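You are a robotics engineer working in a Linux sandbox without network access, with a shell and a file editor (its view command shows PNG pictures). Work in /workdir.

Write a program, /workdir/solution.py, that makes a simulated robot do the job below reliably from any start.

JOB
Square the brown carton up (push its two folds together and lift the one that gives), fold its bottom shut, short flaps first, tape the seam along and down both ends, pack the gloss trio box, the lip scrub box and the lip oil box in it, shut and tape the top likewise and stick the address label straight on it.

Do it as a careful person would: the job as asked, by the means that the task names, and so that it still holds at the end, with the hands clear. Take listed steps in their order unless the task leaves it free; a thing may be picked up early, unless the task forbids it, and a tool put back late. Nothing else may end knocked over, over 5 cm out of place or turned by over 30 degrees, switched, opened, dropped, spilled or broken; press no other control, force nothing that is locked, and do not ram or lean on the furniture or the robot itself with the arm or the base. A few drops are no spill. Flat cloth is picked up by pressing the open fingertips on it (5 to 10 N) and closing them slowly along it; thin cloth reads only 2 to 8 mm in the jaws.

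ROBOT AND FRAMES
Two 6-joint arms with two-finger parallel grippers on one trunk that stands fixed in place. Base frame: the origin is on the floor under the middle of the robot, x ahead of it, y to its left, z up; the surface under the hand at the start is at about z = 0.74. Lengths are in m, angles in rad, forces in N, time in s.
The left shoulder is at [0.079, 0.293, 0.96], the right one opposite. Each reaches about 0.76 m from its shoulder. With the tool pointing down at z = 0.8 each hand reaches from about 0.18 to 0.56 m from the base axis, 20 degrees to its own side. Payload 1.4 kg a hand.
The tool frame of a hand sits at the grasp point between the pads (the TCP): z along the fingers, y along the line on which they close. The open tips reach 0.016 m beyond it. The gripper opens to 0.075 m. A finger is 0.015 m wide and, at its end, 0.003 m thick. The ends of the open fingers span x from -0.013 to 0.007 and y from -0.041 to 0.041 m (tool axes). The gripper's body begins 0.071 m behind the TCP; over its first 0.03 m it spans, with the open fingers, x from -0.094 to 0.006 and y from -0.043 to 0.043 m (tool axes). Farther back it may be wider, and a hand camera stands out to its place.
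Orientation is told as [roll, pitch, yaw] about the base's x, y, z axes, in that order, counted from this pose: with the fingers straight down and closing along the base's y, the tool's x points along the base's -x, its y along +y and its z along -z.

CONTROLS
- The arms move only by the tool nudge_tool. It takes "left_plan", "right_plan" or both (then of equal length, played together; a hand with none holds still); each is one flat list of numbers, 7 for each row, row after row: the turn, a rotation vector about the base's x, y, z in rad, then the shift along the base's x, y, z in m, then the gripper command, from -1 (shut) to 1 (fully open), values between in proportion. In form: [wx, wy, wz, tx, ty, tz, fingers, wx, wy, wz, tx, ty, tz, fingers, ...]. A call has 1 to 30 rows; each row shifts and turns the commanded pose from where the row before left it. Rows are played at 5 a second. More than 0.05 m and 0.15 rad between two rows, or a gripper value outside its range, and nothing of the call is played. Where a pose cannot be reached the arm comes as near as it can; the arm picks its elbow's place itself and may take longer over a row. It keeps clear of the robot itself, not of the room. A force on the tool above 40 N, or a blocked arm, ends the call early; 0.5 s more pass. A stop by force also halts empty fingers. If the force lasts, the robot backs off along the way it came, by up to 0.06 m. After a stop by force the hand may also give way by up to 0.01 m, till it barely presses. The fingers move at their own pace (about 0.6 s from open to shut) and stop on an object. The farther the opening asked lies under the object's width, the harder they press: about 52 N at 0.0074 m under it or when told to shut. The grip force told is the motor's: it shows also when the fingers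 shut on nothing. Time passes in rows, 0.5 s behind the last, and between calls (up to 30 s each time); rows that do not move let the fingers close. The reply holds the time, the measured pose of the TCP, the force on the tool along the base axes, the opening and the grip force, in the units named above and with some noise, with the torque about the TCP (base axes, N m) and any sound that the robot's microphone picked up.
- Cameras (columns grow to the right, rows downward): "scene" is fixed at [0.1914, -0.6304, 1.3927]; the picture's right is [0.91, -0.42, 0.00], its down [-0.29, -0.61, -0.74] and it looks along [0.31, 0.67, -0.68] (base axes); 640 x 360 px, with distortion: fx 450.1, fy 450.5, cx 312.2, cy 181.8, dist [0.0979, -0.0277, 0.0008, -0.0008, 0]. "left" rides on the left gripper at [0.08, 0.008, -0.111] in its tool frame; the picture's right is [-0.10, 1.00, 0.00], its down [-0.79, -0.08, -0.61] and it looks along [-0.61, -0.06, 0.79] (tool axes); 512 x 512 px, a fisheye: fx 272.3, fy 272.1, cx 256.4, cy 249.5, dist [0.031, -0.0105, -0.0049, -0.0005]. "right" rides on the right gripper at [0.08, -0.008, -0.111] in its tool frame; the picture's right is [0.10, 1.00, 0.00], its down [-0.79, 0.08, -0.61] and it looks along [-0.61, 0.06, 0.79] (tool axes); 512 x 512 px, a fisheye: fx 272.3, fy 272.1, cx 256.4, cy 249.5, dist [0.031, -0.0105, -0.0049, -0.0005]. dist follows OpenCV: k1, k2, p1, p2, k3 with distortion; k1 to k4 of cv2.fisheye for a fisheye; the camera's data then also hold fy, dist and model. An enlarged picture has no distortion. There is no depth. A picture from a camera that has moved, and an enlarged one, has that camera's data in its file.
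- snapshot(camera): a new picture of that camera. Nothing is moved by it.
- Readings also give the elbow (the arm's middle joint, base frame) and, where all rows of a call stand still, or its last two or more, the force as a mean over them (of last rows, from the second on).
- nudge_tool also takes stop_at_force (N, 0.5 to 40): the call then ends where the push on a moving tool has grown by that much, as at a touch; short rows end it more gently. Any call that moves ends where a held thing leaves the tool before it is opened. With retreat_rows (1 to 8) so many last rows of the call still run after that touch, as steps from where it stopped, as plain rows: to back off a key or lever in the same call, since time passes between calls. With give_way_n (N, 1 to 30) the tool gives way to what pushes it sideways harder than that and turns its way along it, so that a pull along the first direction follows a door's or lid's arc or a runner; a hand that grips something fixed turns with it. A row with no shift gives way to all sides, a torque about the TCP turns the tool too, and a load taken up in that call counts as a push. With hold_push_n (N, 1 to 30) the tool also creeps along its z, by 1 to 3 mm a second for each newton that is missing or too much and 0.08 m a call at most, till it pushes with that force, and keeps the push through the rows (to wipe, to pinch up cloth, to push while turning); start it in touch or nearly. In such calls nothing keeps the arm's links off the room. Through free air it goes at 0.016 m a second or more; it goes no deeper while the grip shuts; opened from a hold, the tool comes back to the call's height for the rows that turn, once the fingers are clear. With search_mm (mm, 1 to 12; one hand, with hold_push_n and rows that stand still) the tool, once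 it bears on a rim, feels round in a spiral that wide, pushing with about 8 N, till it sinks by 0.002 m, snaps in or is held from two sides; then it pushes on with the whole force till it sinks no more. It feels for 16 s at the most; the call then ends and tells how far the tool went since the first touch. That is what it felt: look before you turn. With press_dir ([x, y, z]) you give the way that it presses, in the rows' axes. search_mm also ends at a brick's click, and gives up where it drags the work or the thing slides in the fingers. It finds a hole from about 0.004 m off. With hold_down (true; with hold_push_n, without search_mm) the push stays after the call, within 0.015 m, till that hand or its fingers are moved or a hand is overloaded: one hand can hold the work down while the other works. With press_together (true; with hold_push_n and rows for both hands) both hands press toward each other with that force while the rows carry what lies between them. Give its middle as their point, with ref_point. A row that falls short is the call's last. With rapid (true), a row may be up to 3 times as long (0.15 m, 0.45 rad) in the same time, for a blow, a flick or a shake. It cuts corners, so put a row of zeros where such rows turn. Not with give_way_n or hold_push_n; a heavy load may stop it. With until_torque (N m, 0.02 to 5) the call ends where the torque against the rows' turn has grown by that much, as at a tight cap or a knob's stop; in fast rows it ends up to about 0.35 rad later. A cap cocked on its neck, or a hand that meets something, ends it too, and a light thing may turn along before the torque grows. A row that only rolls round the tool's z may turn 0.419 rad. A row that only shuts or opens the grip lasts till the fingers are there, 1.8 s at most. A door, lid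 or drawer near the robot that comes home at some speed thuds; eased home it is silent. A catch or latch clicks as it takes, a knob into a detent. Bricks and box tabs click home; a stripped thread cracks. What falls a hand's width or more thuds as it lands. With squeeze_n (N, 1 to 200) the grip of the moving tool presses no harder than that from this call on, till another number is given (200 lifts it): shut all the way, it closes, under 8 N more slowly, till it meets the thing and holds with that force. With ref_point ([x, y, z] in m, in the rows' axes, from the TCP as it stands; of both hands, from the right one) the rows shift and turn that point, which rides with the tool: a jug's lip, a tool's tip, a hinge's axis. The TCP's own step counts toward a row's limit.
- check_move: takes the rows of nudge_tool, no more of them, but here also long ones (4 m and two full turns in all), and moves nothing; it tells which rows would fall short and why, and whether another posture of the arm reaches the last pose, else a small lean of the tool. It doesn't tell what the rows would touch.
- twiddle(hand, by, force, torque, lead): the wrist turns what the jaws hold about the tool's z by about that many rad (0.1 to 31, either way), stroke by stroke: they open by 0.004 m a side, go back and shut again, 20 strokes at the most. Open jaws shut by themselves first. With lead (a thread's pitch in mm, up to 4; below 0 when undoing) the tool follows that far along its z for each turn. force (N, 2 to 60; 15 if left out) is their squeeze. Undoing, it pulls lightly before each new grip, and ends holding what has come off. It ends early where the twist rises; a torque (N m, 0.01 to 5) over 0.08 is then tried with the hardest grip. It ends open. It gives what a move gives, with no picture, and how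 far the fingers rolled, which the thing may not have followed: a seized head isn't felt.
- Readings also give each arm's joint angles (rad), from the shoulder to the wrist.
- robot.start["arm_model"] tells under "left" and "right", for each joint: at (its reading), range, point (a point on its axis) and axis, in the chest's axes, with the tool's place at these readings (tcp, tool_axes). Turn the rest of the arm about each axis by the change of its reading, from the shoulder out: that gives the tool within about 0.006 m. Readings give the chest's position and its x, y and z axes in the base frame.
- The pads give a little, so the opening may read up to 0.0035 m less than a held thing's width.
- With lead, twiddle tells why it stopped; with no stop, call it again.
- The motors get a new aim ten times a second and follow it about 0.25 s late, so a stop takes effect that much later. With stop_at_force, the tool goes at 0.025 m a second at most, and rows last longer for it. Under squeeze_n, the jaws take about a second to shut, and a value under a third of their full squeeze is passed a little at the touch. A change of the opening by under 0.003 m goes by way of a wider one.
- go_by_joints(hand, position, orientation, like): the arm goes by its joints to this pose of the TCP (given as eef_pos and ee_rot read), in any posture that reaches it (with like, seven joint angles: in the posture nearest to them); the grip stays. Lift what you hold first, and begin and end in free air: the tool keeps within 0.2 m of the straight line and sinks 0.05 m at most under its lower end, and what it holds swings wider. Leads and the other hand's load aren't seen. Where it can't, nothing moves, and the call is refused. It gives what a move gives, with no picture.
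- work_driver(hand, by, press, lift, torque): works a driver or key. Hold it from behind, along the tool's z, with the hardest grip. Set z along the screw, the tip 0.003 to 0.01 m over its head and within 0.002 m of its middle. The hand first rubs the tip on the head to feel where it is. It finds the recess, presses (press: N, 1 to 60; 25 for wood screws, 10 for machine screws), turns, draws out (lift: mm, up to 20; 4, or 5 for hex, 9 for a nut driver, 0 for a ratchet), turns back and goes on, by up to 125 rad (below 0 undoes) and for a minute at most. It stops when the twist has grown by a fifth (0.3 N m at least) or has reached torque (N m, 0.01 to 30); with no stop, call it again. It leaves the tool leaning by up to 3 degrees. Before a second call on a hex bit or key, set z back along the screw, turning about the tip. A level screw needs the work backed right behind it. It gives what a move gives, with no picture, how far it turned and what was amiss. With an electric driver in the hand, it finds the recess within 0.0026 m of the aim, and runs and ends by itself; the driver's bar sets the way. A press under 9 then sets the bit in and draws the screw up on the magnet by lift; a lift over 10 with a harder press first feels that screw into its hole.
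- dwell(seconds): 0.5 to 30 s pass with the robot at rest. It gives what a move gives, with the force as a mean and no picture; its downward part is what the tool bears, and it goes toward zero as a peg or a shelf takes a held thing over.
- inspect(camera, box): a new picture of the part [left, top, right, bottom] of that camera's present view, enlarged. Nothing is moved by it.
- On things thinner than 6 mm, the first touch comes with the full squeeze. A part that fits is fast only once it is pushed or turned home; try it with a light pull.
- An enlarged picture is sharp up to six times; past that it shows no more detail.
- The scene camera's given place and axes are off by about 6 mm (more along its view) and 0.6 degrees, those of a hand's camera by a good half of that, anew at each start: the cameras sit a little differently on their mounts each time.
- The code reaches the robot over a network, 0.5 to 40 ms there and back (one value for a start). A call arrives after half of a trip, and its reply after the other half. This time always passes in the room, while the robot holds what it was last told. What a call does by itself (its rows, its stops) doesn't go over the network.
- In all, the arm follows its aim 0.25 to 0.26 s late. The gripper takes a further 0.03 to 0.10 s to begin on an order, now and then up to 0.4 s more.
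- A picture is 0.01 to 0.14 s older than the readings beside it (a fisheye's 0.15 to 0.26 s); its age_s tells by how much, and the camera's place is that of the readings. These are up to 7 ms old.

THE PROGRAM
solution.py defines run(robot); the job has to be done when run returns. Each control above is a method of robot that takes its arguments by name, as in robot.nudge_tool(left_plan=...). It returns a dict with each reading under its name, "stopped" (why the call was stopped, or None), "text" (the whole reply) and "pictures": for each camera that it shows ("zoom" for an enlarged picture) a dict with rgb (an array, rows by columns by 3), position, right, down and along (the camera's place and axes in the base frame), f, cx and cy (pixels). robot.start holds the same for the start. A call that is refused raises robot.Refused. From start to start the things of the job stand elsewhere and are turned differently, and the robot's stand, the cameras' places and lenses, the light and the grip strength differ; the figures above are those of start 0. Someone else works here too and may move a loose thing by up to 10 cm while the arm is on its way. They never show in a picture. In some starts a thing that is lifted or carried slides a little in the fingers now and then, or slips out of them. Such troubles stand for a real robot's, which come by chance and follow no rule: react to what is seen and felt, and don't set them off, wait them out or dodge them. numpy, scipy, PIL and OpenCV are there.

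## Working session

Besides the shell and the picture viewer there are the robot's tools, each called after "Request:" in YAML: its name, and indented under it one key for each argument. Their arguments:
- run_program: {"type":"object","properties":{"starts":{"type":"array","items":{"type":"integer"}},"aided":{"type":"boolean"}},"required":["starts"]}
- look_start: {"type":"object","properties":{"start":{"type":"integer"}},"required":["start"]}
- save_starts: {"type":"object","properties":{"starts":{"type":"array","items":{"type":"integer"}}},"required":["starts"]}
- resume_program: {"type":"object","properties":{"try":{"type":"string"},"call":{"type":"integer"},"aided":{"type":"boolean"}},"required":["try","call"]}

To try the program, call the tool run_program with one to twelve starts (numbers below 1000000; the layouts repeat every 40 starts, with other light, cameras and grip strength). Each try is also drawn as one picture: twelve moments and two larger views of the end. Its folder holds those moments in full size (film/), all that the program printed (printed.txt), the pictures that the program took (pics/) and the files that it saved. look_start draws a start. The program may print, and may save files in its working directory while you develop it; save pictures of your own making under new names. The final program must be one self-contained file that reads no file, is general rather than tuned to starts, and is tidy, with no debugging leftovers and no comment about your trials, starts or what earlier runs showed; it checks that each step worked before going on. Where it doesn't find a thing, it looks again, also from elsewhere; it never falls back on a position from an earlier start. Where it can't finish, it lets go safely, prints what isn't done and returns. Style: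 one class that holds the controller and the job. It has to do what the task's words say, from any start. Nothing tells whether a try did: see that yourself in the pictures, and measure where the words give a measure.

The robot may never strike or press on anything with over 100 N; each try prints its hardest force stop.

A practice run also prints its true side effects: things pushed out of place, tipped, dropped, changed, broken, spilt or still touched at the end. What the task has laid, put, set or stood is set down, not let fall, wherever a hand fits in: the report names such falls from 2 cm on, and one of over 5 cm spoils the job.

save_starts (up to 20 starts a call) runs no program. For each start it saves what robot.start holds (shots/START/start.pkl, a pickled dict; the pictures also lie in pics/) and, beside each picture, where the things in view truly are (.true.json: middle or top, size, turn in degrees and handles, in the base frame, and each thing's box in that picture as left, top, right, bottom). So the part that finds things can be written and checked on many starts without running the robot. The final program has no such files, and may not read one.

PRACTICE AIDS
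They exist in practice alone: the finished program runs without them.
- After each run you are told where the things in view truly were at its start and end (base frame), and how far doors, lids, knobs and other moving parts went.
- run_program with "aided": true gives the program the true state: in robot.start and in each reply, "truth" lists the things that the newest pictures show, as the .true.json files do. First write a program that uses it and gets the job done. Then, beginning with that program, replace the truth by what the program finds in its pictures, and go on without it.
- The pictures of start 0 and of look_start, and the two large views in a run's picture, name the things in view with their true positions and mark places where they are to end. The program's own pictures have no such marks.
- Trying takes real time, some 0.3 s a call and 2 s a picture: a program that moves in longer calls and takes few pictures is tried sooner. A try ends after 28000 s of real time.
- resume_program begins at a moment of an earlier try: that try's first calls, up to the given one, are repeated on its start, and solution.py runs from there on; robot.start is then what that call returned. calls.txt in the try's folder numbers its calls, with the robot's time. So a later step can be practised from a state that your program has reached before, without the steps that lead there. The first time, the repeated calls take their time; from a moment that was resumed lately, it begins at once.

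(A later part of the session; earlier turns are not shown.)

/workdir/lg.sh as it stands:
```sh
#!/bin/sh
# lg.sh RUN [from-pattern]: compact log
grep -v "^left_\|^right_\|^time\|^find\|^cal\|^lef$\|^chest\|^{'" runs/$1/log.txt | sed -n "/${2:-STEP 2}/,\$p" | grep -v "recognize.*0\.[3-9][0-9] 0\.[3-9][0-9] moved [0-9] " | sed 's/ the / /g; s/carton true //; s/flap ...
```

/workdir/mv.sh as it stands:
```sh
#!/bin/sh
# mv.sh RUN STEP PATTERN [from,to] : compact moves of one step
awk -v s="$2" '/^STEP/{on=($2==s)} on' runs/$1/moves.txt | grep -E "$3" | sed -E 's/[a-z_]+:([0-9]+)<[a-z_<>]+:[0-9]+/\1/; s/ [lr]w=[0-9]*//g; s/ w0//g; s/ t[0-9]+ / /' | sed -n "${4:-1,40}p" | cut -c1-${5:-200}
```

```bash
cd /workdir && cat src/c_move.py
```

```text
class Packer:
    """The controller and the job."""

    def __init__(self, robot):
        self.robot, self.reading = robot, robot.start
        self.rng = np.random.default_rng(0)
        self.error = {h: np.zeros(18) for h in HANDS}
        self.arm = dict(ARMS)
        self.wood = {h: np.zeros(3) for h in HANDS}
        self.bias = {h: np.zeros(6) for h in HANDS}
        self.held = {h: None for h in HANDS}
        self.sent = {h: self.read_pose(h) for h in HANDS}
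        self.target, self.mount = {}, {}
        for h in HANDS:
            self.stay(h, opening(self.width(h)))
        self.room = dict(FIXTURES)
        self.table_top = self.carton = self.gun_home = self.zone = None
        self.spots, self.heard = {}, ''

    # ------------------------------------------------------------ moving

    def read_pose(self, h):
        R = Rotation.from_euler('xyz', self.reading[h + '_ee_rot']).as_matrix() * vec(-1, 1, -1)
        return np.array(self.reading[h + '_eef_pos']), R

    def joints(self, h):
        return inverse(ARMS[h], *self.read_pose(h))[0] + self.error[h][:6]

    def pose(self, h):
        return Way(*forward(self.arm[h], self.joints(h))[:2])

    def wanted(self, h):
        return Way(*forward(self.arm[h], self.target[h].q)[:2])

    def lag(self, h, at=TIP):
        """How far the tool's point `at` has still to go to where it is wanted."""
        wanted, pose = self.wanted(h), self.pose(h)
        return wanted.p + wanted.R @ at - pose.p - pose.R @ at

    def width(self, h):
        return self.reading[h + '_grip_width']

    def stay(self, h, grip):
        """Makes the posture in which the arm stands its target."""
        self.target[h] = Target(self.joints(h), np.zeros(6), np.zeros(6), grip)
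        self.bias[h] = np.zeros(6)

    def wait(self, seconds):
        self.reading = self.robot.dwell(seconds=seconds)

    def command_for(self, h, target):
        """The pose to send so that the soft joints come to rest at the target and exert its wrench."""
        J, held, sag = jacobian(self.arm[h], target.q), self.held[h], 0
        if held:
            arm = forward(self.arm[h], target.q)[1] @ held.balls[:, :3].mean(0)
            sag = held.weight * np.r_[EZ, np.cross(arm, EZ)] @ J / STIFFNESS
            sag = sag * min(.045 / length(J[:3] @ sag), 1)
        friction = FRICTION * vec(1, 1 + 1.05 * max(np.sin(target.q[1]), -.3), 1, 1, 1, 1)
        extra = self.bias[h] + friction * target.side + target.wrench @ J / STIFFNESS + sag
        if held:
            extra = extra * min(.063 / length(J[:3] @ extra), 1)
        q = target.q - self.error[h][:6] + extra
        return forward(ARMS[h], np.clip(q, LIMITS[:, 0] + .005, LIMITS[:, 1] - .005))[:2]

    def trim(self, h, free=(), at=TIP):
        """Makes up for what the joints trail by, but not for a trail of the point `at` along the directions `free`."""
        target = self.target[h]
        error = target.q - self.joints(h)
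        if len(free):
            J = jacobian(self.arm[h], target.q)
            N = np.array(free) @ (J[:3] + np.cross(J[3:].T, self.wanted(h).R @ at).T)
            error = error - (N / STIFFNESS).T @ np.linalg.solve((N / STIFFNESS) @ N.T, N @ error)
        most = vec(4, 4, 4, 12, 12, 12) * DEG
        self.bias[h] = np.clip(self.bias[h] + .7 * error, -most, most)
        self.target[h] = target._replace(side=np.clip(target.side + error / (.4 * DEG), -1, 1))

    def settle(self, *hands):
        """Trims the arms till they stand where they are wanted."""
        for _ in range(4):
            off = [h for h in hands if length(self.lag(h)) > .004]
            for h in off:
                self.trim(h)
            if off:
                self.play([{h: self.target[h] for h in off}] * 2)

    @staticmethod
    def next_target(before, q, wrench, grip):
        return Target(q, np.clip(before.side + (q - before.q) / (.15 * DEG), -1, 1), wrench, grip)

    def rows_for(self, targets):
        """Up to a call's rows for the targets: each hand's numbers, the poses that they command, and the target's index."""
        rows, sent = [], {h: self.sent[h] for h in targets[0]}
        for i, target in enumerate(targets[:30]):
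            step = {}
            for h in sent:
                p, R = self.command_for(h, target[h])
                step[h] = np.r_[turn_of(R @ sent[h][1].T), p - sent[h][0]]
            n = int(max(max(length(x[:3]) / .149, length(x[3:]) / .0495) for x in step.values())) + 1
            if len(rows) + n > 30:
                break
            for _ in range(n):
                sent = {h: (sent[h][0] + x[3:] / n, turn(x[:3] / n) @ sent[h][1]) for h, x in step.items()}
                rows.append(({h: [*map(float, x / n), float(target[h].grip)] for h, x in step.items()}, sent, i))
        return rows

    def play(self, targets):
        """Sends a list of joint targets, one for each moving hand in each row.

        It goes on past a few rows that fall short, where an arm counts as blocked although it stands where it is wanted,
        and where the fingers only lose touch with a flap.
        """
        patience = 8
        while targets:
            rows = self.rows_for(targets)
            self.reading = self.robot.nudge_tool(**{h + '_plan': [x for row in rows for x in row[0][h]] for h in targets[0]})
            self.heard += ''.join(re.findall('heard: .*', self.reading['text']))
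            stop = self.reading['stopped'] or ''
            short = dict(re.findall(r'(left|right) hand out of reach.*?row (\d+)', self.reading['text']))
            lost_touch = re.findall(r'row (\d+).*left the tool', stop) * all(load is None for load in self.held.values())
            _, sent, i = rows[min(*map(int, [*short.values(), *lost_touch]), len(rows), 30) - 1]
            self.sent.update(sent)
            self.target.update(targets[i])
            if stop:
                self.sent.update({h: self.read_pose(h) for h in sent})
                stands = 'blocked' in stop and max(length(self.lag(h)) for h in sent) < .02
                if patience < 3 or not (stands or lost_touch):
                    for h in sent:
                        self.stay(h, self.target[h].grip)
                    raise Trouble(f'a move was stopped ({stop})')
                i, patience = i - (patience > 5), patience - 3
            for h in short:
                self.reconcile(h, 1)
            targets, patience = targets[i + 1:], patience - len(short)
            if patience < 0:
                raise Trouble('an arm cannot follow its way')

    def move(self, paths, speed=.1, spin=.6, rest=1):
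        """Moves the hands together along straight lines through their waypoints."""
        paths = {h: path if isinstance(path, list) else [path] for h, path in paths.items()}
        now, targets, count = {h: self.target[h] for h in paths}, [], max(map(len, paths.values()))
        for i in range(count):
            stretches, rows = {}, 1
            for h, path in paths.items():
                way, (p0, R0) = path[min(i, len(path) - 1)], forward(self.arm[h], now[h].q)[:2]
                p, R = p0 if way.p is None else way.p, R0 if way.R is None else way.R
                force = np.zeros(3) if way.force is None else way.force
                start, rotation = p0 + R0 @ way.at, turn_of(R @ R0.T)
                shift, change = p + R @ way.at - start, np.r_[force, np.cross(R @ way.at, force)] - now[h].wrench
                stretches[h] = way, start, shift, R0, rotation, now[h], change
                rows = max(rows, 5 * length(shift) / speed, 5 * length(rotation) / spin, length(change[:3]) / 4)
            for t in pace(rows, i == count - 1):
                for h, (way, start, shift, R0, rotation, first, change) in stretches.items():
                    R = turn(rotation * t) @ R0
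                    q, margin = inverse(self.arm[h], start + shift * t - R @ way.at, R)
                    if margin < -4 * DEG:
                        raise Trouble(f'the {h} arm cannot reach a place on its way')
                    grip = first.grip if way.grip is None else way.grip
                    now[h] = self.next_target(now[h], q, first.wrench + change * t, grip)
                targets.append(dict(now))
        self.play(targets + targets[-1:] * rest)

    def jaws(self, h, grip):
        self.play([{h: self.target[h]._replace(grip=grip)}] * 5)

    def balls(self, h, q=None, grip=None):
        target = self.target[h]
        return arm_balls(self.arm[h], target.q if q is None else q, target.grip if grip is None else grip,
                         self.held[h] and self.held[h].balls)

    def clearance(self, h, q, grip=None, ignore=(), touching=False):
        """Least distance of the arm in the postures q from the room and the other arm."""
        centres, radii = self.balls(h, q, grip)
        if touching:
            radii[FINGER_ENDS] = -1
        joints, t = forward(self.arm[h], q)[2], np.linspace(0, 1, 5)[:, None]
        boxes = [box for name, box in self.room.items() if not name.startswith(ignore)]
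        gaps = [(box_gap(box, centres) - radii).min(-1) for box in boxes]
        gaps.append(ball_gap((centres[..., :-11, :], radii[:-11]), (joints[..., 1:2, :] * (1 - t) + joints[..., 2:3, :] * t, t[:, 0] * 0 + .052)))
        gaps.append(dot(joints[..., 4, :] - self.arm[h].root, heading(q[..., :1] / DEG)) - .08)
        if 'arm' not in ignore:
            gaps.append(ball_gap((centres, radii), self.balls(OTHER[h])) - .01)
        return np.min(gaps, 0)

    def postures(self, h, paths):
        return inverse(self.arm[h], np.array([[way.p for way in path] for path in paths]),
                       np.array([[way.R for way in path] for path in paths]))

    def rate(self, h, paths, ignore=(), room=.015):
        """For each path: 1 where it keeps well off the joints' limits and the room, below 0 where it does not."""
        q, margin = self.postures(h, paths)
        score = np.minimum(margin.min(1) / (20 * DEG), 1)
        score[np.abs(np.diff(q, axis=1)).max((1, 2), initial=0) > 2.2] = -1
        some = score > 0
        if some.any():
            gap = self.clearance(h, q[some], paths[0][0].grip, ignore, True).min(1)
            score[some] = np.minimum(score[some], gap / room)
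        return score

    def best_of(self, h, options, path_of, ignore=(), room=.015):
        """The best rating of an option's path, earlier options being preferred, and that option."""
        score = self.rate(h, [path_of(option) for option in options], ignore, room) - np.linspace(0, .3, len(options))
        return score.max(), options[score.argmax()]

    def choose(self, h, options, path_of, ignore=(), room=.015):
        score, option = self.best_of(h, options, path_of, ignore, room)
        if score < -.45:
            raise Trouble(f'the {h} hand finds no room for its work')
        return option

    def rate_pair(self, options, path_of, ignore=(), room=.015):
        """The best rating of two paths that the hands follow together, and each hand's option for it."""
        kept, scores, balls = [], [], []
        for h in HANDS:
            paths = [path_of(h, option) for option in options[h]]
            score = self.rate(h, paths, ignore + ('arm',), room) - np.linspace(0, .3, len(paths))
            best = np.argsort(-score)[:30]
            kept.append([options[h][i] for i in best])
            scores.append(score[best])
            balls.append(self.balls(h, self.postures(h, [paths[i] for i in best])[0], paths[0][0].grip))
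        gaps = np.array([ball_gap((centres, balls[0][1]), balls[1]).min(-1) for centres in balls[0][0]])
        worst = np.minimum(np.minimum.outer(*scores), gaps / .025)
        i, j = np.unravel_index(np.argmax(worst + .1 * np.add.outer(*scores)), worst.shape)
        return worst[i, j], {'left': kept[0][i], 'right': kept[1][j]}

    def choose_pair(self, options, path_of, ignore=(), room=.015):
        score, chosen = self.rate_pair(options, path_of, ignore, room)
        if score < -.4:
            raise Trouble('the two hands find no room for their work')
        return chosen

    def route(self, h, goal, grip):
        """The postures by which the arm gets to the goal and keeps off everything."""
        start, t = self.target[h].q, np.linspace(0, 1, 16)[:, None]
        ends = self.clearance(h, np.array([start, goal]), grip)

        def cost(*via):
            legs = list(zip((start, *via), (*via, goal)))
            q = np.concatenate([a + (b - a) * t for a, b in legs])
            p = forward(self.arm[h], q)[0]
            need = np.minimum(ends[0] + .3 * length(p - p[0]), ends[1] + .3 * length(p - p[-1])) - .003
            lack = (np.minimum(need, .03) - self.clearance(h, q, grip)).max()
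            return max(lack, 0), sum(np.abs(b - a).max() for a, b in legs)

        best, best_via = cost(), []
        for i in range(600):
            if best[0] == 0 and (i == 0 or i > 50):
                break
            if len(best_via) and i % 2:
                around, spread = best_via, .3
            else:
                shares = vec(.5) if i % 4 else vec(.1, .9)
                around, spread = start + (goal - start) * shares[:, None] + vec(0, -.15, -.1, 0, 0, 0), 1
            via = around + spread * vec(.3, .35, .35, .35, .3, .15) * self.rng.normal(size=around.shape)
            via = np.clip(via, LIMITS[:, 0] + .25, LIMITS[:, 1] - .25)
            tried = cost(*via)
            if tried < best:
                best, best_via = tried, via
        if best[0] > .015:
            raise Trouble(f'the {h} arm finds no free way')
        return [*best_via, goal]

    def go(self, h, way, spin=.9):
        """Takes the hand through free air to the waypoint."""
        goal, margin = inverse(self.arm[h], way.p, way.R)
        if margin < -2 * DEG:
            raise Trouble(f'the {h} arm cannot reach its place')
        now, targets = self.target[h], []
        grip = now.grip if way.grip is None or self.held[h] else way.grip
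        self.bias[h] = np.zeros(6)
        for q in self.route(h, goal, max(grip, now.grip)):
            q0 = now.q
            rows = max(5 * (np.abs(q - q0) * vec(1, 1, 1, .8, .8, .7)).max() / spin,
                       length(forward(self.arm[h], q)[0] - forward(self.arm[h], q0)[0]) / (.06 * spin), 1)
            for t in pace(rows, q is goal):
                now = self.next_target(now, q0 + (q - q0) * t, np.zeros(6), grip)
                targets.append({h: now})
        self.play(targets + targets[-1:])
        self.reconcile(h, .1 if self.held[h] else .2)

    def reconcile(self, h, share):
        """Draws the record of the commanded pose, which rows only add to, toward the pose that the arm bears out."""
        (p, R), (p0, R0) = self.command_for(h, self.target[h]._replace(q=self.joints(h))), self.sent[h]
        self.sent[h] = p0 + share * (p - p0), turn(share * turn_of(R @ R0.T)) @ R0

    def meet(self, ways):
        """Takes the hands to their waypoints one after the other; the second makes way for the first if need be."""
        first, way = next(iter(ways.items()))
        if ball_gap(self.balls(first, inverse(self.arm[first], way.p, way.R)[0]), self.balls(OTHER[first])) < .03:
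            self.rest(OTHER[first])
        for h, way in ways.items():
            self.go(h, way)
        self.settle(*ways)

    def arrive(self, h, way, spin=.9):
        self.go(h, way, spin)
        self.settle(h)
```

```bash
cd /workdir && for s in 361 364 375; do echo "=== $s"; ./lg.sh 061_start$s "STEP 1" 170; done
```

```text
=== 361
S1 84 t157
TROUBLE T gloss trio box is not in jaws ['make_room:1500', 'park:1454', 'shift_box:1443', 'pick:1372']
  #31 recognize gloss trio box 0.36 0.35 moved 83 err -1,-4 -0.5 at 415,24 -22 locate:1213
  #35 recognize lip oil box 0.46 0.42 moved 15 err -4,-2 -0.1 at 528,352 -99 locate:1213
S2 129 t240
  #39 recognize flat carton 0.75 0.31 moved 22 err 0,0 0.4 at 413,-152 -87 locate:1213
TROUBLE T a hand has slipped off its fold ['square:1521', 'open_tube:1574']
  #41 427,-180,746 u7,-100,0 skew 88 0,0,0,0/0,0,0,0 | guess off -15,27,0 0,0,-1 | fit 0.53/6 err -1,0,-1 0,0,0 0 0,-5,-3,1 work:2152
TROUBLE T a hand has slipped off its fold ['square:1521', 'open_tube:1574']
  #47 420,-165,747 u1,-100,0 skew 88 0,0,0,0/0,0,0,0 | guess off -7,23,0 0,0,0 | fit 0.50/6 err -2,-3,4 0,0,0 -2 -1,0,4,0 work:2152
TROUBLE T a hand has slipped off its fold ['square:1521', 'open_tube:1574']
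  #53 423,-183,747 u1,-100,0 skew 88 0,0,0,0/0,0,0,0 | guess off -11,38,0 0,0,-1 | fit 0.49/6 err -5,-1,-1 0,0,0 1 1,0,1,3 work:2152
  #59 413,-75,823 u-2,-100,0 skew 7 0,0,0,0/0,0,0,0 | guess off 0,23,0 0,0,1 | fit 0.48/4 err -2,2,0 0,0,0 0 0,2,1,1 open_tube:1587
S3 282 t582
  #61 380,-14,871 u0,-100,0 skew 6 0,0,1,0/0,0,1,1 | guess off 10,4,-1 0,0,0 | fit 0.55/2 err 2,0,-1 0,0,0 0 2,0,1,-1 lead_carton:1623
S4 296 t626
  #63 385,-17,871 u-3,-100,0 skew 1 94,95,-1,0/0,0,1,1 | guess off -3,3,-1 0,0,2 | fit 0.56/1 err -1,0,-1 0,0,0 1 0,1,0,0 fold_short_flaps:1829
S5 336 t727
  #65 412,-71,871 u85,-53,0 skew 2 94,95,-1,0/0,0,1,1 | guess off -2,1,-1 0,0,0 | fit 0.53/3 err 1,-1,-1 0,0,0 0 0,2,-1,1 lead_carton:1623
  #67 411,-75,871 u86,-51,0 skew 2 94,94,50,50/0,0,1,1 | guess off 2,3,-1 0,0,-1 | fit 0.59/1 err 3,2,-1 0,0,0 -1 2,2,0,0 fold_long_flaps:1842
S6 376 t821
TROUBLE T tape gun meets something on its way down ['tape:1980', 'take_gun:1867', 'shift_gun:1858', 'put:1407', 'set_down:1397']
END call 401 t872
=== 364
S1 84 t160
  #30 recognize lip scrub box 0.54 0.29 moved 5 err 2,2 -1.2 at 368,377 13 locate:1213
  #34 recognize lip oil box 0.28 0.30 moved 11 err 4,13 -0.2 at 483,197 -111 pick:1359
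S2 141 t267
  #39 recognize flat carton 0.59 0.30 moved 19 err 0,-1 -0.4 at 456,-147 -88 locate:1213
  #41 455,-78,823 u4,-100,0 skew 8 0,0,0,0/0,1,0,0 | guess off -3,22,1 0,0,0 | fit 0.46/28 err 2,1,0 0,0,0 0 0,2,2,0 open_tube:1587
S3 183 t363
  #43 421,-13,871 u0,-100,0 skew 7 0,0,1,0/0,1,1,1 | guess off 9,3,-1 0,0,0 | fit 0.49/2 err 1,-1,-1 0,0,0 -0 0,-2,-2,0 lead_carton:1623
S4 198 t435
  #45 425,-16,871 u2,-100,0 skew 2 97,97,-1,0/0,1,1,1 | guess off -4,2,-1 0,0,-1 | fit 0.56/1 err 0,3,-1 0,0,0 0 1,0,-2,0 fold_short_flaps:1829
S5 237 t536
  #47 457,-3,871 u85,-53,0 skew 2 93,95,-1,-1/0,1,1,1 | guess off 3,3,-1 0,0,0 | fit 0.54/3 err 4,0,-1 0,0,0 0 0,1,-5,1 lead_carton:1623
  #49 456,-5,871 u85,-52,0 skew 2 93,95,49,52/0,1,0,2 | guess off 5,3,-1 0,0,-1 | fit 0.54/1 err 4,0,-1 0,0,0 -1 -2,2,0,0 fold_long_flaps:1842
S6 278 t630
stopped 306 take_gun:1866<tape:1980<logged:2317 stopped in row 11 (right hand): held thing left tool; comm
STOP pick:1374<take_gun:1866 690.7 stopped in row 11 (right hand): held thing left tool; commanded pose is now measured one
TROUBLE T a move was stopped (stopped in row 11 (right hand): held thing left tool; commanded pose is now measured one) ['tape:1980', 'take_gun:1866', 'pick:1374', 'move:
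  #55 456,-5,871 u85,-52,0 skew 2 93,95,49,52/0,1,0,2 | guess off 4,0,-1 0,0,0 | fit 0.59/6 err 4,0,-1 0,0,0 -0 0,3,0,0 work:2152
  #56 recognize tape gun 0.61 0.44 moved 20 err -1,0 0.2 at 464,-467 51 locate:1213
stopped 377 tape:1985<logged:2317<work:2152 stopped in row 2 (left hand): arm was blocked (hand on something o
STOP lay_tape:1963<tape:1985 824.2 stopped in row 2 (left hand): arm was blocked (hand on something outside); commanded pose is now measured one
TROUBLE T a move was stopped (stopped in row 2 (left hand): arm was blocked (hand on something outside); commanded pose is now measured one) ['tape:1985', 'lay_tape:1963'
SHORT 378 work:2152<run:2328<<module>:74 left row 1 (row 1: arm can't take that pose from this posture; short by 0.02 m and 0.052 rad)
SHORT 382 withdraw:2133<work:2152<run:2328 left row 1 (row 1: joint 3, 4 at its end (1 is at shoulder); short by 0.028 m and 0.07 rad)
SHORT 383 withdraw:2133<work:2152<run:2328 left row 1 (row 1: joint 3, 4 at its end (1 is at shoulder); short by 0.02 m and 0.052 rad)
SHORT 384 withdraw:2133<work:2152<run:2328 left row 1 (row 1: joint 3, 4 at its end (1 is at shoulder); short by 0.048 m and 0.087 rad)
SHORT 385 withdraw:2133<work:2152<run:2328 left row 1 (row 1: joint 3, 4 at its end (1 is at shoulder); short by 0.045 m and 0.087 rad)
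SHORT 386 withdraw:2133<work:2152<run:2328 left row 1 (row 1: joint 3, 4 at its end (1 is at shoulder); short by 0.044 m and 0.087 rad)
SHORT 387 withdraw:2133<work:2152<run:2328 left row 1 (row 1: joint 3, 4 at its end (1 is at shoulder); short by 0.041 m and 0.087 rad)
SHORT 388 withdraw:2133<work:2152<run:2328 left row 1 (row 1: joint 3, 4 at its end (1 is at shoulder); short by 0.044 m and 0.07 rad)
SHORT 389 withdraw:2133<work:2152<run:2328 left row 1 (row 1: joint 3, 4 at its end (1 is at shoulder); short by 0.048 m and 0.087 rad)
SHORT 390 withdraw:2133<work:2152<run:2328 left row 1 (row 1: joint 3, 4 at its end (1 is at shoulder); short by 0.044 m and 0.07 rad)
STOP rest:1021<withdraw:2133 837.8 None
SHORT 399 see_carton:2282<work:2152<run:2328 left row 1 (row 1: joint 3, 4 at its end (1 is at shoulder); short by 0.048 m and 0.07 rad)
SHORT 400 see_carton:2282<work:2152<run:2328 left row 1 (row 1: joint 3, 4 at its end (1 is at shoulder); short by 0.044 m and 0.07 rad)
SHORT 401 see_carton:2282<work:2152<run:2328 left row 1 (row 1: joint 3, 4 at its end (1 is at shoulder); short by 0.049 m and 0.052 rad)
SHORT 402 see_carton:2282<work:2152<run:2328 left row 1 (row 1: joint 3, 4 at its end (1 is at shoulder); short by 0.047 m and 0.052 rad)
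SHORT 403 see_carton:2282<work:2152<run:2328 left row 1 (row 1: joint 3, 4 at its end (1 is at shoulder); short by 0.046 m and 0.052 rad)
SHORT 404 see_carton:2282<work:2152<run:2328 left row 1 (row 1: joint 3, 4 at its end (1 is at shoulder); short by 0.046 m and 0.052 rad)
SHORT 405 see_carton:2282<work:2152<run:2328 left row 1 (row 1: joint 3, 4 at its end (1 is at shoulder); short by 0.045 m and 0.052 rad)
  #60 462,-7,870 u86,-51,0 skew 2 93,94,90,90/0,1,1,1 | guess off -1,1,0 0,0,-1 | fit 0.46/7 err 5,2,0 0,0,-1 0 3,-2,-17,12 work:2152
SHORT 411 bare_seam:2309<is_taped:1318<tape:1972 left row 1 (row 1: joint 3, 4 at its end (1 is at shoulder); short by 0.046 m and 0.035 rad)
SHORT 412 bare_seam:2309<is_taped:1318<tape:1972 left row 1 (row 1: joint 3, 4 at its end (1 is at shoulder); short by 0.041 m and 0.052 rad)
SHORT 413 bare_seam:2309<is_taped:1318<tape:1972 left row 1 (row 1: joint 3, 4 at its end (1 is at shoulder); short by 0.048 m and 0.087 rad)
SHORT 414 bare_seam:2309<is_taped:1318<tape:1972 left row 1 (row 1: joint 3, 4 at its end (1 is at shoulder); short by 0.047 m and 0.105 rad)
SHORT 415 bare_seam:2309<is_taped:1318<tape:1972 left row 1 (row 1: joint 3, 4 at its end (1 is at shoulder); short by 0.044 m and 0.07 rad)
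SHORT 416 bare_seam:2309<is_taped:1318<tape:1972 left row 1 (row 1: joint 3, 4 at its end (1 is at shoulder); short by 0.043 m and 0.052 rad)
SHORT 417 bare_seam:2309<is_taped:1318<tape:1972 left row 1 (row 1: joint 3, 4 at its end (1 is at shoulder); short by 0.048 m and 0.087 rad)
SHORT 418 bare_seam:2309<is_taped:1318<tape:1972 left row 1 (row 1: joint 3, 4 at its end (1 is at shoulder); short by 0.045 m and 0.105 rad)
SHORT 419 bare_seam:2309<is_taped:1318<tape:1972 left row 1 (row 1: joint 3, 4 at its end (1 is at shoulder); short by 0.038 m and 0.122 rad)
STOP bare_seam:1311<bare_seam:2309 894.5 None
TROUBLE T an arm cannot follow its way ['tape:1972', 'is_taped:1318', 'bare_seam:2309', 'bare_seam:1311', 'look:2272', 'look:1050', 'go:968', 'play:2291', 'play:826']
SHORT 420 work:2152<run:2328<<module>:74 left row 1 (row 1: joint 3, 4 at its end (1 is at shoulder); short by 0.008 m and 0.035 rad)
SHORT 423 withdraw:2133<work:2152<run:2328 left row 1 (row 1: joint 3, 4 at its end (1 is at shoulder); short by 0.044 m and 0.087 rad)
SHORT 424 withdraw:2133<work:2152<run:2328 left row 1 (row 1: joint 3, 4 at its end (1 is at shoulder); short by 0.036 m and 0.07 rad)
SHORT 425 withdraw:2133<work:2152<run:2328 left row 1 (row 1: joint 3, 4 at its end (1 is at shoulder); short by 0.036 m and 0.07 rad)
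SHORT 426 withdraw:2133<work:2152<run:2328 left row 1 (row 1: joint 3, 4 at its end (1 is at shoulder); short by 0.048 m and 0.087 rad)
SHORT 427 withdraw:2133<work:2152<run:2328 left row 1 (row 1: joint 3, 4 at its end (1 is at shoulder); short by 0.044 m and 0.087 rad)
SHORT 428 withdraw:2133<work:2152<run:2328 left row 1 (row 1: joint 3, 4 at its end (1 is at shoulder); short by 0.044 m and 0.087 rad)
SHORT 429 withdraw:2133<work:2152<run:2328 left row 1 (row 1: joint 3, 4 at its end (1 is at shoulder); short by 0.045 m and 0.07 rad)
SHORT 430 withdraw:2133<work:2152<run:2328 left row 1 (row 1: joint 3, 4 at its end (1 is at shoulder); short by 0.048 m and 0.087 rad)
SHORT 431 withdraw:2133<work:2152<run:2328 left row 1 (row 1: joint 3, 4 at its end (1 is at shoulder); short by 0.05 m and 0.087 rad)
STOP rest:1021<withdraw:2133 904.7 None
SHORT 433 see_carton:2282<work:2152<run:2328 left row 1 (row 1: joint 3, 4 at its end (1 is at shoulder); short by 0.042 m and 0.105 rad)
SHORT 434 see_carton:2282<work:2152<run:2328 left row 1 (row 1: joint 3, 4 at its end (1 is at shoulder); short by 0.038 m and 0.122 rad)
SHORT 435 see_carton:2282<work:2152<run:2328 left row 1 (row 1: joint 3, 4 at its end (1 is at shoulder); short by 0.026 m and 0.14 rad)
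SHORT 436 see_carton:2282<work:2152<run:2328 left row 1 (row 1: joint 3, 4 at its end (1 is at shoulder); short by 0.019 m and 0.122 rad)
SHORT 437 see_carton:2282<work:2152<run:2328 left row 1 (row 1: joint 3, 4 at its end (1 is at shoulder); short by 0.011 m and 0.087 rad)
SHORT 438 see_carton:2282<work:2152<run:2328 left row 1 (row 1: joint 4 at its end (1 is at shoulder); short by 0.006 m and 0.035 rad)
  #62 462,-7,870 u86,-51,0 skew 2 93,94,90,90/0,1,1,1 | guess off 5,2,0 0,0,-1 | fit 0.45/31 err 2,0,0 0,0,0 1 10,4,7,-28 work:2152
stopped 456 logged:2317<work:2152<run:2328 stopped in row 20 (right hand): held thing left tool; comm
STOP tape:1981<logged:2317 982.6 stopped in row 20 (right hand): held thing left tool; commanded pose is now measured one
TROUBLE T a move was stopped (stopped in row 20 (right hand): held thing left tool; commanded pose is now measured one) ['tape:1981', 'go:968', 'play:2291', 'play:820']
  #66 462,-7,870 u86,-51,0 skew 2 93,94,90,90/0,1,1,1 | guess off 2,0,0 0,0,0 | fit 0.48/7 err 4,-1,0 0,0,0 0 8,6,12,11 work:2152
END call 470 t1021
=== 375
S1 85 t164
  #27 recognize lip oil box 0.46 0.61 moved 10 err -7,6 0.4 at 262,236 -141 locate:1213
  #28 recognize gloss trio box 0.68 0.67 moved 10 err -5,4 -0.4 at 360,97 -150 locate:1213
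S2 110 t214
  #33 recognize flat carton 0.74 0.24 moved 3 err 2,2 0.1 at 299,-178 -110 locate:1213
  #35 recognize flat carton 0.72 0.21 moved 17 err 2,3 0.2 at 314,-177 -93 locate:1213
  #43 313,-36,823 u-28,-96,0 skew -7 2,0,0,1/0,1,-1,0 | guess off 5,-50,1 0,0,13 | fit 0.53/136 err 1,1,0 0,0,0 0 2,2,1,0 open_tube:1587
S3 174 t436
  #45 382,-80,871 u1,-100,0 skew 5 0,0,1,1/0,1,1,1 | guess off 8,0,-1 0,0,-1 | fit 0.55/2 err 2,0,-1 0,0,0 -1 1,-1,-3,2 lead_carton:1623
S4 188 t474
  #47 380,-83,871 u4,-100,0 skew 2 92,91,-1,-1/0,1,1,1 | guess off 3,2,-1 0,0,-2 | fit 0.57/1 err 1,0,-1 0,0,-1 0 1,1,-2,4 fold_short_flaps:1829
S5 227 t575
  #49 420,-102,871 u84,-54,0 skew 2 92,91,-1,1/0,1,1,1 | guess off 0,2,-1 0,0,0 | fit 0.59/3 err 7,1,-1 0,0,1 -0 0,2,-2,-3 lead_carton:1623
  #51 420,-103,871 u85,-53,0 skew 2 92,91,49,52/0,1,0,2 | guess off 7,2,-1 0,0,0 | fit 0.64/1 err 6,0,-1 0,0,0 -0 0,3,1,0 fold_long_flaps:1842
S6 267 t668
  #53 recognize tape gun 0.39 0.44 moved 11 err -5,-2 0.2 at 342,-497 4 pick:1359
  #54 recognize tape gun 0.53 0.55 moved 15 err 2,-1 -0.3 at 371,-483 37 locate:1213
  #58 439,-125,870 u92,-40,0 skew 2 92,91,90,90/0,1,1,1 | guess off -13,21,0 0,0,-8 | fit 0.51/2 err 5,4,0 0,0,0 -0 -2,-1,1,3 tape:1987
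  #60 seam ..#########################################################
S7 359 t862
  #62 388,-80,854 u1,4,-100 skew 2 90,90,90,90/0,1,1,1 | guess off 2,0,3 -2,1,0 | fit 0.57/3 err -1,-7,0 -2,1,0 -2 -1,0,1,-3 roll:1686
  #66 399,-85,854 u0,4,-100 skew 2 90,90,90,90/1,1,1,1 | guess off -9,5,-57 -17,-88,-2 | fit 0.54/6 err 1,-3,0 -2,0,0 -2 0,-1,-3,-5 roll:1686
  #68 380,-79,793 u96,-28,0 skew -2 1,1,1,1/90,90,90,90 | guess off 10,-1,7 0,0,0 | fit 0.58/3 err 4,0,7 0,0,0 -0 2,-1,3,-1 roll:1686
  #70 380,-79,793 u96,-28,0 skew -2 1,1,-14,-14/90,90,90,90 | guess off 4,0,7 0,0,0 | fit 0.55/1 err 5,1,7 0,0,0 -0 3,-2,2,2 spread_long_flaps:1789
S8 416 t1024
  #72 339,-35,793 u0,-100,0 skew -2 1,1,-13,-14/90,90,90,90 | guess off 1,-5,7 0,0,0 | fit 0.57/3 err -1,1,7 0,0,0 -1 -1,0,2,0 lead_carton:1623
  #76 336,-36,793 u-2,-100,0 skew -2 0,1,-13,-13/90,90,90,90 | guess off 2,2,7 0,0,0 | fit 0.58/1 err 1,1,7 0,0,0 -0 0,0,1,-1 pack:2039
  #77 packed 0,0,0 trio 5,-24,-33 -2 scrub -342,97,-34 -36 oil -265,-71,-38 39
S9 458 t1124
  #81 336,-36,793 u-1,-100,0 skew -2 0,1,-13,-13/90,90,90,90 | guess off 1,1,7 0,0,0 | fit 0.59/1 err 2,1,7 0,0,0 -0 -1,1,1,0 pack:2039
  #82 packed -2,2,0 trio 5,-24,-33 -2 scrub 1,-33,0 0 oil -265,-70,-38 39
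S10 486 t1180
  #86 344,-38,793 u-6,-100,0 skew -2 -2,1,-13,-13/90,90,90,90 | guess off -7,3,7 0,0,2 | fit 0.58/1 err 2,1,7 0,0,0 -1 -3,0,2,0 pack:2039
  #87 packed 0,0,0 trio 6,-25,-33 -1 scrub 1,-35,0 1 oil 4,33,-30 1
S11 514 t1241
  #89 386,-81,793 u-1,-100,0 skew -2 -1,1,-13,-12/90,90,90,90 | guess off 4,1,7 0,0,0 | fit 0.58/3 err 3,0,7 0,0,0 0 -1,-2,2,0 lead_carton:1623
  #91 385,-83,793 u-2,-100,0 skew -2 89,90,-13,-12/90,90,90,90 | guess off 3,3,8 0,0,1 | fit 0.60/1 err 3,1,8 0,0,0 -0 0,1,1,0 fold_short_flaps:1829
S12 567 t1369
  #93 418,-104,793 u84,-54,0 skew -2 89,90,-13,-12/90,90,90,90 | guess off 2,4,8 0,0,1 | fit 0.61/3 err 5,1,8 0,0,0 -0 1,4,-1,-1 lead_carton:1623
  #95 420,-106,793 u85,-52,0 skew -2 89,90,48,47/90,90,90,90 | guess off 3,2,8 0,0,-1 | fit 0.52/1 err 5,-1,8 0,0,-1 0 1,4,3,0 fold_long_flaps:1842
S13 607 t1465
stopped 620 logged:2317<work:2152<run:2328 stopped in row 30 (right hand): arm was blocked; commanded pos
STOP tape:1981<logged:2317 1503.0 stopped in row 30 (right hand): arm was blocked; commanded pose is now measured one
TROUBLE T a move was stopped (stopped in row 30 (right hand): arm was blocked; commanded pose is now measured one) ['tape:1981', 'go:968', 'play:2291', 'play:820']
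stopped 624 withdraw:2132<work:2152<run:2328 stopped in row 30 (right hand): held thing left tool; comm
STOP put:1406<withdraw:2132 1514.1 stopped in row 30 (right hand): held thing left tool; commanded pose is now measured one
END call 628 t1523
```

```bash
cd /workdir && ./mv.sh 061_start361 6 "." 1,60 210; echo; ./mv.sh 061_start375 13 "." 1,30 210
```

```text
STEP 6 tape the bottom call 376 real 1131
377 1021 l:316,278,1011 lag3,-1,-1 F5,-1,2 off8/1 w75 q-5,-5,101,71,90,-1 fbf=50 rbf=94 bbf=50 lbf=94 bw=92
378 1213 r:412,-574,1012 lag1,0,0 F-3,5,-2 off13/2 w75 q-52,26,75,67,66,96 lbf=94 bbf=50 bw=92 fbf=50 rbf=94
381 1358 r:457,-581,834 lag0,-2,1 F-8,5,0 off13/2 w60 q-35,57,54,62,85,-29 lbf=94 bbf=50 bw=92 fbf=50 rbf=94
384 1367 r:457,-580,801 lag3,-3,4 F-3,2,1 off17/2 w60 q-34,59,58,56,85,-29 lbf=94 bbf=50 bw=92 fbf=50 rbf=94
385 775 r:463,-585,807 lag-3,2,-2 F-6,4,0 off9/1 w60 q-34,59,56,56,85,-29 lbf=94 bbf=50 bw=92 fbf=50 rbf=94
386 775 r:459,-582,803 lag1,-1,2 F2,-2,0 off4/1 w60 q-34,59,57,57,85,-29 lbf=94 bbf=50 bw=92 fbf=50 rbf=94
387 1369 r:455,-580,770 lag5,-3,-5 F-1,0,6 off25/1 w60 q-34,61,61,51,85,-29 lbf=94 bbf=50 bw=92 fbf=50 rbf=94
388 1370 r:457,-581,768 lag3,-2,-3 F0,-2,6 off23/1 w22 q-34,61,61,50,85,-28 lbf=94 bbf=50 bw=92 fbf=50 rbf=94
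389 1374 r:462,-584,828 lag-2,1,-3 F1,-1,-6 off43/6 w22 q-34,58,54,60,85,-28 lbf=94 bbf=50 bw=92 fbf=50 rbf=94
390 1406 r:400,-563,824 lag-3,2,1 F6,-5,-6 off25/5 w22 q-36,42,83,54,80,-77 lbf=94 bbf=50 bw=92 fbf=50
391 1394 r:411,-562,801 lag-16,0,-16 F-2,0,3 off23/3 w22 q-36,43,87,45,76,-77 lbf=94 bbf=50 bw=92 fbf=50
392 2126 l:315,279,1010 lag0,0,0 F0,0,-1 off0/0 w75 q-5,-5,101,71,90,0 lbf=94 bbf=50 bw=92 fbf=50
393 2126 r:413,-561,802 lag-2,-1,-2 F0,1,-5 off17/3 w22 q-36,43,87,45,76,-77 lbf=94 bbf=50 bw=92 fbf=50
394 1021 l:320,276,1010 lag-1,1,0 F4,0,2 off4/1 w75 q-5,-5,101,70,90,0 lbf=94 bbf=50 bw=92 fbf=50
395 1406 r:461,-584,826 lag-1,1,-1 F-9,6,-5 off12/2 w22 q-35,58,54,60,85,-29 lbf=94 bbf=50 bw=92 fbf=50 rbf=94
396 1394 r:478,-594,803 lag-19,11,-18 F-1,0,2 off24/3 w22 q-34,59,58,51,85,-29 lbf=94 bbf=50 bw=92 fbf=50 rbf=94
397 2126 l:320,277,1010 lag0,-1,0 F-1,0,-1 off1/0 w75 q-5,-5,101,70,90,0 lbf=94 bbf=50 bw=92 fbf=50 rbf=94
398 2126 r:479,-595,805 lag-1,1,-2 F0,0,-4 off27/5 w22 q-34,59,57,51,85,-29 lbf=94 bbf=50 bw=92 fbf=50 rbf=94
399 1021 l:319,278,1010 lag0,-1,0 F3,-2,1 off9/1 w75 q-5,-5,101,70,90,0 lbf=94 bbf=50 bw=92 fbf=50 rbf=94
400 1406 r:461,-585,822 lag-1,2,3 F1,-1,-7 off47/6 w22 q-35,58,54,59,85,-29 lbf=94 bbf=50 bw=92 fbf=50 rbf=94
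401 1394 r:476,-594,803 lag-17,12,-18 F0,0,2 off21/3 w22 q-35,58,58,51,84,-29 lbf=94 bbf=50 bw=92 fbf=50 rbf=94

STEP 13 tape the top call 607 real 2142
608 1021 l:321,276,1011 lag-2,2,-1 F4,0,2 off7/2 w75 q-5,-5,101,68,90,0 ftf=47 rtf=90 btf=48 ltf=89 fbf=90 bw=92 rbf=90 bbf=90
609 1213 r:326,-421,961 lag1,0,1 F2,1,1 off11/3 w75 q-10,-1,112,58,107,-43 ftf=47 ltf=89 fbf=90 rtf=90 btf=48 lbf=90
613 1358 r:349,-525,836 lag-1,2,-1 F-2,2,0 off8/2 w60 q-52,27,109,44,76,90 ftf=47 btf=48 rtf=90 fbf=90 bw=92
616 1367 r:346,-517,804 lag1,-2,1 F-1,-1,3 off12/2 w60 q-52,29,114,37,75,92 ftf=47 btf=48 rtf=90 fbf=90 ltf=89
617 1369 r:346,-515,763 lag2,-4,2 F-1,-1,3 off11/2 w60 q-51,35,116,29,75,92 fbf=90 btf=48 rtf=90 ftf=47 lbf=90 bw=92
618 1370 r:347,-515,763 lag1,-3,2 F-2,0,5 off11/2 w22 q-51,35,116,29,75,92 fbf=90 btf=48 rtf=90 ftf=47 lbf=90
619 1374 r:350,-516,825 lag-2,-3,0 F0,-1,-7 off35/6 w22 q-51,27,112,41,75,92 ftf=47 btf=48 rtf=90 fbf=90 ltf=89 bw=92
621 2126 l:318,275,1010 lag1,2,0 F-4,1,-2 off2/0 w75 q-5,-5,101,69,90,0 btf=48 rtf=90 bw=92 rbf=90
622 2126 r:472,-398,1287 lag0,1,-6 F-1,1,-5 off40/7 w22 q-20,-16,95,7,76,11 btf=48 rtf=90 bw=92 rbf=90
623 1021 l:318,275,1010 lag1,2,0 F0,2,-1 off5/1 w75 q-5,-5,101,69,90,0 btf=48 rtf=90 bw=92 rbf=90
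625 2126 l:318,275,1010 lag0,1,0 F-4,0,-2 off1/0 w75 q-5,-5,101,69,90,0 ftf=47 btf=48 rtf=90 ltf=89 fbf=90 bw=92
626 2126 r:357,-515,854 lag0,0,0 F1,0,-1 off0/0 w12 q-50,23,111,44,75,93 ftf=47 btf=48 rtf=90 ltf=89 fbf=90 bw=92
627 1021 l:319,276,1011 lag1,1,-1 F0,-1,1 off6/2 w75 q-4,-5,101,69,90,0 ftf=47 btf=48 rtf=90 ltf=89 fbf=90 bw=92
628 1021 r:294,-409,1008 lag2,-1,3 F0,0,-2 off11/2 w75 q-26,-7,104,69,90,-1 ftf=47 ltf=89 btf=48 rtf=90 fbf=90 bw=92
```

```bash
cd /workdir && sed -n 1,170p src/z_dev.py | cut -c1-190
```

```text
# ================================================================ development shim (not in the final program)
import builtins, pickle, sys, os, glob, time, traceback
np.set_printoptions(precision=4, suppress=True, linewidth=200)
LOG = None
def log(*a):
    builtins.print(*a, file=LOG, flush=True)
def I(x): return ','.join(str(int(round(v))) if np.isfinite(v) else 'nan' for v in np.ravel(x))
def plain(x):
    if isinstance(x, tuple) and hasattr(x, '_fields'): return {'__nt': type(x).__name__, 'v': [plain(v) for v in x]}
    if isinstance(x, dict): return {k: plain(v) for k, v in x.items()}
    if isinstance(x, (list, tuple)): return type(x)(plain(v) for v in x)
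    return x
def unplain(x):
    if isinstance(x, dict) and '__nt' in x: return globals()[x['__nt']](*[unplain(v) for v in x['v']])
    if isinstance(x, dict): return {k: unplain(v) for k, v in x.items()}
    if isinstance(x, (list, tuple)): return type(x)(unplain(v) for v in x)
    return x
def caller(n=1):
    f = sys._getframe(2); names = []
    while f and len(names) < n:
        if f.f_code.co_name not in ('play', 'move', 'go', 'snap', 'view_of', 'attempt', '<lambda>', '<listcomp>', 'look', 'glance', 'jaws', 'choose', 'choose_pair'): names.append(f'{f.f_code
        f = f.f_back
    return '<'.join(names)
def flat_true(T):
    a = []; b = []
    for k, p in (('', (0, 0)), (' left wall', (-.03, 0)), (' back wall', (.16, 0)), (' right wall', (.19, 0)), (' back top flap', (.16, .0905)), (' back bottom flap', (.16, -.0905)), (' fron
        if 'brown carton' + k in T: a.append(complex(*p)); b.append(complex(*T['brown carton' + k]['centre'][:2]))
    if len(a) < 3: return None
    a = np.array(a); b = np.array(b); r = ((b - b.mean()) * np.conj(a - a.mean())).sum(); r /= abs(r); c = b.mean() - r * (a.mean() - .08)
    return Box(vec(c.real, c.imag, TABLE + .007), yawed(np.angle(r) / DEG), THINGS['flat carton'].half)
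SIDES = ('right', 'left', 'front', 'back')
def tube_true(T, old):
    """the true carton in its own frame (z toward the top); angles that are not listed stay as in old"""
    flaps = old.flaps.copy() if old else np.zeros((2, 4)); skew = old.skew if old else 0
    for e, end in enumerate(('top', 'bottom')):
        for i, side in enumerate(SIDES):
            if f'brown carton {side} {end} flap' in T: flaps[e, i] = T[f'brown carton {side} {end} flap']['now']
    for side, k in (('left', 1), ('right', 1), ('back', -1)):
        if f'brown carton {side} wall' in T: skew = k * (T[f'brown carton {side} wall']['now'] - 90)
    P = panels(Carton(0 * EZ, np.eye(3), skew, flaps)); a = []; b = []
    for i, side in enumerate(SIDES):
        kind = 'short' if i < 2 else 'long'
        for mine, name in ((f'carton wall {i}', f'brown carton {side} wall' if side != 'front' else 'brown carton'), (f'carton upper {kind} flap {i}', f'brown carton {side} top flap'), (f'ca
            if name in T: a.append(P[mine].c); b.append(T[name]['centre'])
    if len(a) < 4: return None
    a = np.array(a); b = np.array(b); R = Rotation.align_vectors(b - b.mean(0), a - a.mean(0))[0].as_matrix()
    return Carton(b.mean(0) - R @ a.mean(0), R, skew, flaps)
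def like(t, mine):
    """the true carton, with its axes named as in mine"""
    c, R, skew, flaps = t
    if R[:, 2] @ mine.R[:, 2] < 0: R, skew, flaps = R * vec(1, -1, -1), -skew, flaps[::-1, [0, 1, 3, 2]]
    if R[:, 0] @ mine.R[:, 0] < 0: R, flaps = R * vec(-1, -1, 1), flaps[:, [1, 0, 3, 2]]
    return Carton(c, R, skew, flaps)
class Spy:
    def __init__(s, robot): s.r, s.n, s.truth, s.start, s.Refused = robot, 0, {}, robot.start, robot.Refused; s.take(robot.start)
    def take(s, reply):
        s.fresh = {t['name']: t for t in reply.get('truth') or []}; s.truth.update(s.fresh)
        return reply
    def __getattr__(s, name):
        def call(**k):
            s.n += 1
            r = s.take(getattr(s.r, name)(**k))
            if r.get('stopped'): log('stopped', s.n, caller(4).split('<', 1)[-1], r['stopped'][:70])
            for m in re.findall('(left|right) hand out of reach.*?: (row.*)', r['text']): log('SHORT', s.n, caller(4).split('<', 1)[-1], *m)
            return r
        return call
class Dev(Packer):
    USE_TRUTH = False
    def __init__(s, robot):
        super().__init__(Spy(robot)); s.pics = 0; s.frame = (0 * EZ, np.eye(3)); s.true_tube = None; s.first = 0; s.last_step = 99; s.seen = {}; s.sups = []
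    def view_of(s, h):
        v = super().view_of(h); s.pics += 1; name = f'{s.pics:03d}_{h[0]}'; s.seen.update(s.robot.fresh)
        cv2.imwrite(name + '.png', s.reading['pictures'][h]['rgb'][:, :, ::-1])
        pickle.dump(plain(dict(view=v._replace(image=None), blind=np.packbits(np.isnan(v.image[..., 0])), truth=s.robot.truth, fresh=s.robot.fresh, state=s.state(), where=caller(3))), open(n
        return v
    def state(s): return {k: v for k, v in s.__dict__.items() if k not in ('robot', 'reading', 'rng', 'seen', 'first', 'last_step')}
    def mine(s, x): return x._replace(c=s.frame[0] + s.frame[1] @ x.c, R=s.frame[1] @ x.R)
    def true_box(s, name, T):
        if name == 'flat carton': b = flat_true(T); return b and s.mine(b)
        t = T.get(name.replace('tape', 'red tape'))
        if name == 'label feeder':
            t = T.get('address label')
            return t and s.mine(Box(vec(*t['centre']) - yawed(t['yaw']) @ LABEL.c, yawed(t['yaw']), THINGS[name].half))
        return t and s.mine(Box(vec(*t['centre']), yawed(t['yaw']), THINGS[name].half))
    def miss(s, name, T):
        t, b = s.true_box(name, T), s.room[name]
        if not t: return '?'
        return f"{I((b.c - t.c)[:2] * 1e3)} {wrap(yaw_of(b.R[:, 0]) - yaw_of(t.R[:, 0]), 90 if 'scrub' in name else 180 if 'box' in name else 360):.1f}"
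    def calibrate(s, views, anew):
        miss = super().calibrate(views, anew); t = flat_true(s.robot.truth); b = s.room['flat carton']
        if t: R = b.R @ t.R.T; s.frame = (b.c - R @ t.c, R); log('cal', len(views), I(miss), 'frame', I((b.c - t.c) * 1e3), round(yaw_of(R[:, 0]), 1))
        return miss
    def seek(s, name, views, guess, within, turns=None):
        r = super().seek(name, views, guess, within, turns); s.score = r[1]; return r
    def fit(s, *a, **k):
        r = super().fit(*a, **k); s.support = np.nanmean(r.support); return r
    def find(s, name, views):
        try: super().find(name, views)
        except Trouble:
            t = s.true_box(name, s.robot.truth); log('NOT FOUND', name)
            if not (t and s.USE_TRUTH): raise
            s.room[name] = t
        log('find', name, round(s.score, 2), s.miss(name, s.robot.truth), 'at', I(s.room[name].c[:2] * 1e3), I(yaw_of(s.room[name].R[:, 0])))
    def recognize(s, name, views):
        r = super().recognize(name, views); T = s.seen; s.seen = {}
        log(f'  #{s.pics} recognize', name, f'{s.score:.2f} {s.support:.2f} moved', r and round(r * 1e3), 'err', s.miss(name, T), 'at', I(s.room[name].c[:2] * 1e3), I(yaw_of(s.room[name].R[:
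        return r
    def look(s, h, *a, **k):
        if sys._getframe(2).f_code.co_name != 'x' and h == 'left': s.seen = {}
        return super().look(h, *a, **k)
    def fit_carton(s, *a):
        r = super().fit_carton(*a); s.sups.append(r[0]); return r
    def see_packed(s, name):
        r = super().see_packed(name); t = tube_true(s.robot.fresh, s.true_tube); T = s.robot.truth
        if t: t = like(t, s.carton._replace(R=s.frame[1].T @ s.carton.R))
        log(f'  #{s.pics} packed', r is not None and I(r @ s.carton.R * 1e3), *[f"{n.split()[1]} {I((vec(*T[n]['centre']) - t.c) @ t.R * 1e3)} {wrap(T[n]['yaw'] - yaw_of(t.R[:, 0]), 90):.0f}
        return r
    def show(s, c): return f"{I(c.c * 1e3)} u{I(c.R[:, 0] * 100)} skew {c.skew:.0f} flaps {I(c.flaps[0])}/{I(c.flaps[1])}"
    def see_carton(s, *a, **k):
        guess = s.carton; s.seen = {}; s.sups = []; r = super().see_carton(*a, **k); s.support = max(s.sups); t = tube_true(s.seen, s.true_tube); c = s.carton
        if t:
            s.true_tube = t; t = like(s.mine(t), c); rot = turn_of(c.R @ t.R.T) / DEG
            log(f'  #{s.pics} carton true', s.show(t), f'| guess off {I((guess.c - t.c) * 1e3)} {I(turn_of(guess.R @ t.R.T) / DEG)} | fit {s.support:.2f}/{len(s.sups)} err', I((c.c - t.c) * 
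            if s.USE_TRUTH and (length(c.c - t.c) > .012 or length(rot) > 5 or abs(c.skew - t.skew) > 6 or np.abs(c.flaps[0] - t.flaps[0]).max() > 15):
                s.set_carton(t._replace(R=turn(-rot * DEG * vec(-1, -1, 0)) @ t.R if length(rot[:2]) < 5 else t.R)); log('     (truth used)')
        else: log(f'  #{s.pics} carton fit', s.show(c), f'{s.support:.2f}', caller())
        return r
    def play(s, targets):
        try: super().play(targets)
        except Trouble:
            log('STOP', caller(2), s.reading['time_s'], s.reading['stopped']); log({h: [I(t[h].q / DEG) for t in targets[::4]] for h in targets[0]}, {h: I(s.joints(h) / DEG) for h in HANDS})
        ang = ' '.join(''.join(w[0] for w in k.split()[2:]) + f"={t['now']:.0f}" for k, t in s.robot.fresh.items() if 'now' in t and abs(t['now']) > 3)
        builtins.print(s.robot.n, f"t{s.reading['time_s']:.0f}", caller(2), *[f"{h[0]}:{I(s.pose(h).p * 1e3)} lag{I(s.lag(h) * 1e3)} F{I(s.reading[h + '_force'])} off{length(s.sent[h][0] - s
    def roll_on(s, hold, along, over, pitch, *a):
        r = super().roll_on(hold, along, over, pitch, *a); at = s.gun_way(0, 0, 0).at
        builtins.print('     roller aim', I((along * 1e3, over * 1e3, pitch)), 'at', I(vec(*r) * 1e3), 'side', I(s.lag('right', at) @ s.carton.R[:, 1] * 1e3), s.true_roller(), file=MOVES, fl
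        return r
    def true_roller(s):
        T = s.robot.fresh; g = T.get('red tape gun'); t = tube_true(T, s.true_tube)
        if not (g and t and g.get('handles')): return ''
        t = like(t, s.carton._replace(R=s.frame[1].T @ s.carton.R)); hd = g['handles'][0]; hd = hd['at'] if isinstance(hd, dict) and 'at' in hd else hd
        try: a = (vec(*g['centre']) - t.c) @ t.R * (-1, 1, 1); b = (vec(*hd) - t.c) @ t.R * (-1, 1, 1)
        except Exception: return str(g)
        d = a - b; ang = np.arctan2(d[2], d[0]) - np.arctan2(-.017, -.0915) - np.pi
        return f"| true gun c {I(a * 1e3)} handle {I(b * 1e3)} carton {I((s.mine(t).c - s.carton.c) @ s.carton.R * 1e3)} {I(turn_of(s.mine(t).R @ s.carton.R.T) / DEG)}"
    def bare_seam(s):
        r = super().bare_seam(); log(f'  #{s.pics} seam', ''.join('.' if x else '#' for x in r)); return r
    def steps(s): return super().steps()[s.first:s.last_step + 1]
    def mark(s, i, name):
        pickle.dump(plain(dict(state=s.state(), truth=s.robot.truth, n=s.robot.n)), open(f'step{i}.pkl', 'wb'))
        for f in (LOG, MOVES): builtins.print(f"STEP {i} {name} call {s.robot.n} t{s.reading['time_s']:.0f} real {time.time() - T0:.0f}", file=f, flush=True)
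    def attempt(s, name, step):
        i = [x[0] for x in Packer.steps(s)].index(name); s.mark(i, name)
        def logged():
            try: step()
            except Exception as t: log('TROUBLE', type(t).__name__[:1], t, [f'{x.name}:{x.lineno}' for x in traceback.extract_tb(t.__traceback__)[1:]]); raise
        r = super().attempt(name, logged)
        if r and i == s.last_step: s.mark(i + 1, 'next')
        return r
def run(robot):
    global LOG, MOVES, T0
    LOG = open('log.txt', 'w'); MOVES = open('moves.txt', 'w'); T0 = time.time()
    s = Dev(robot); s.last_step = LAST
    if RESUME:
        d = unplain(pickle.load(open(f'/workdir/runs/{RESUME[0]}/step{RESUME[1]}.pkl', 'rb'))); s.__dict__.update(d['state']); s.first = RESUME[1]; s.robot.n = d.get('n', 316); s.robot.truth
    try: s.work()
    except Exception: log(traceback.format_exc()); raise
    finally: log(f"END call {s.robot.n} t{s.reading['time_s']:.0f} real {time.time() - T0:.0f}")
```

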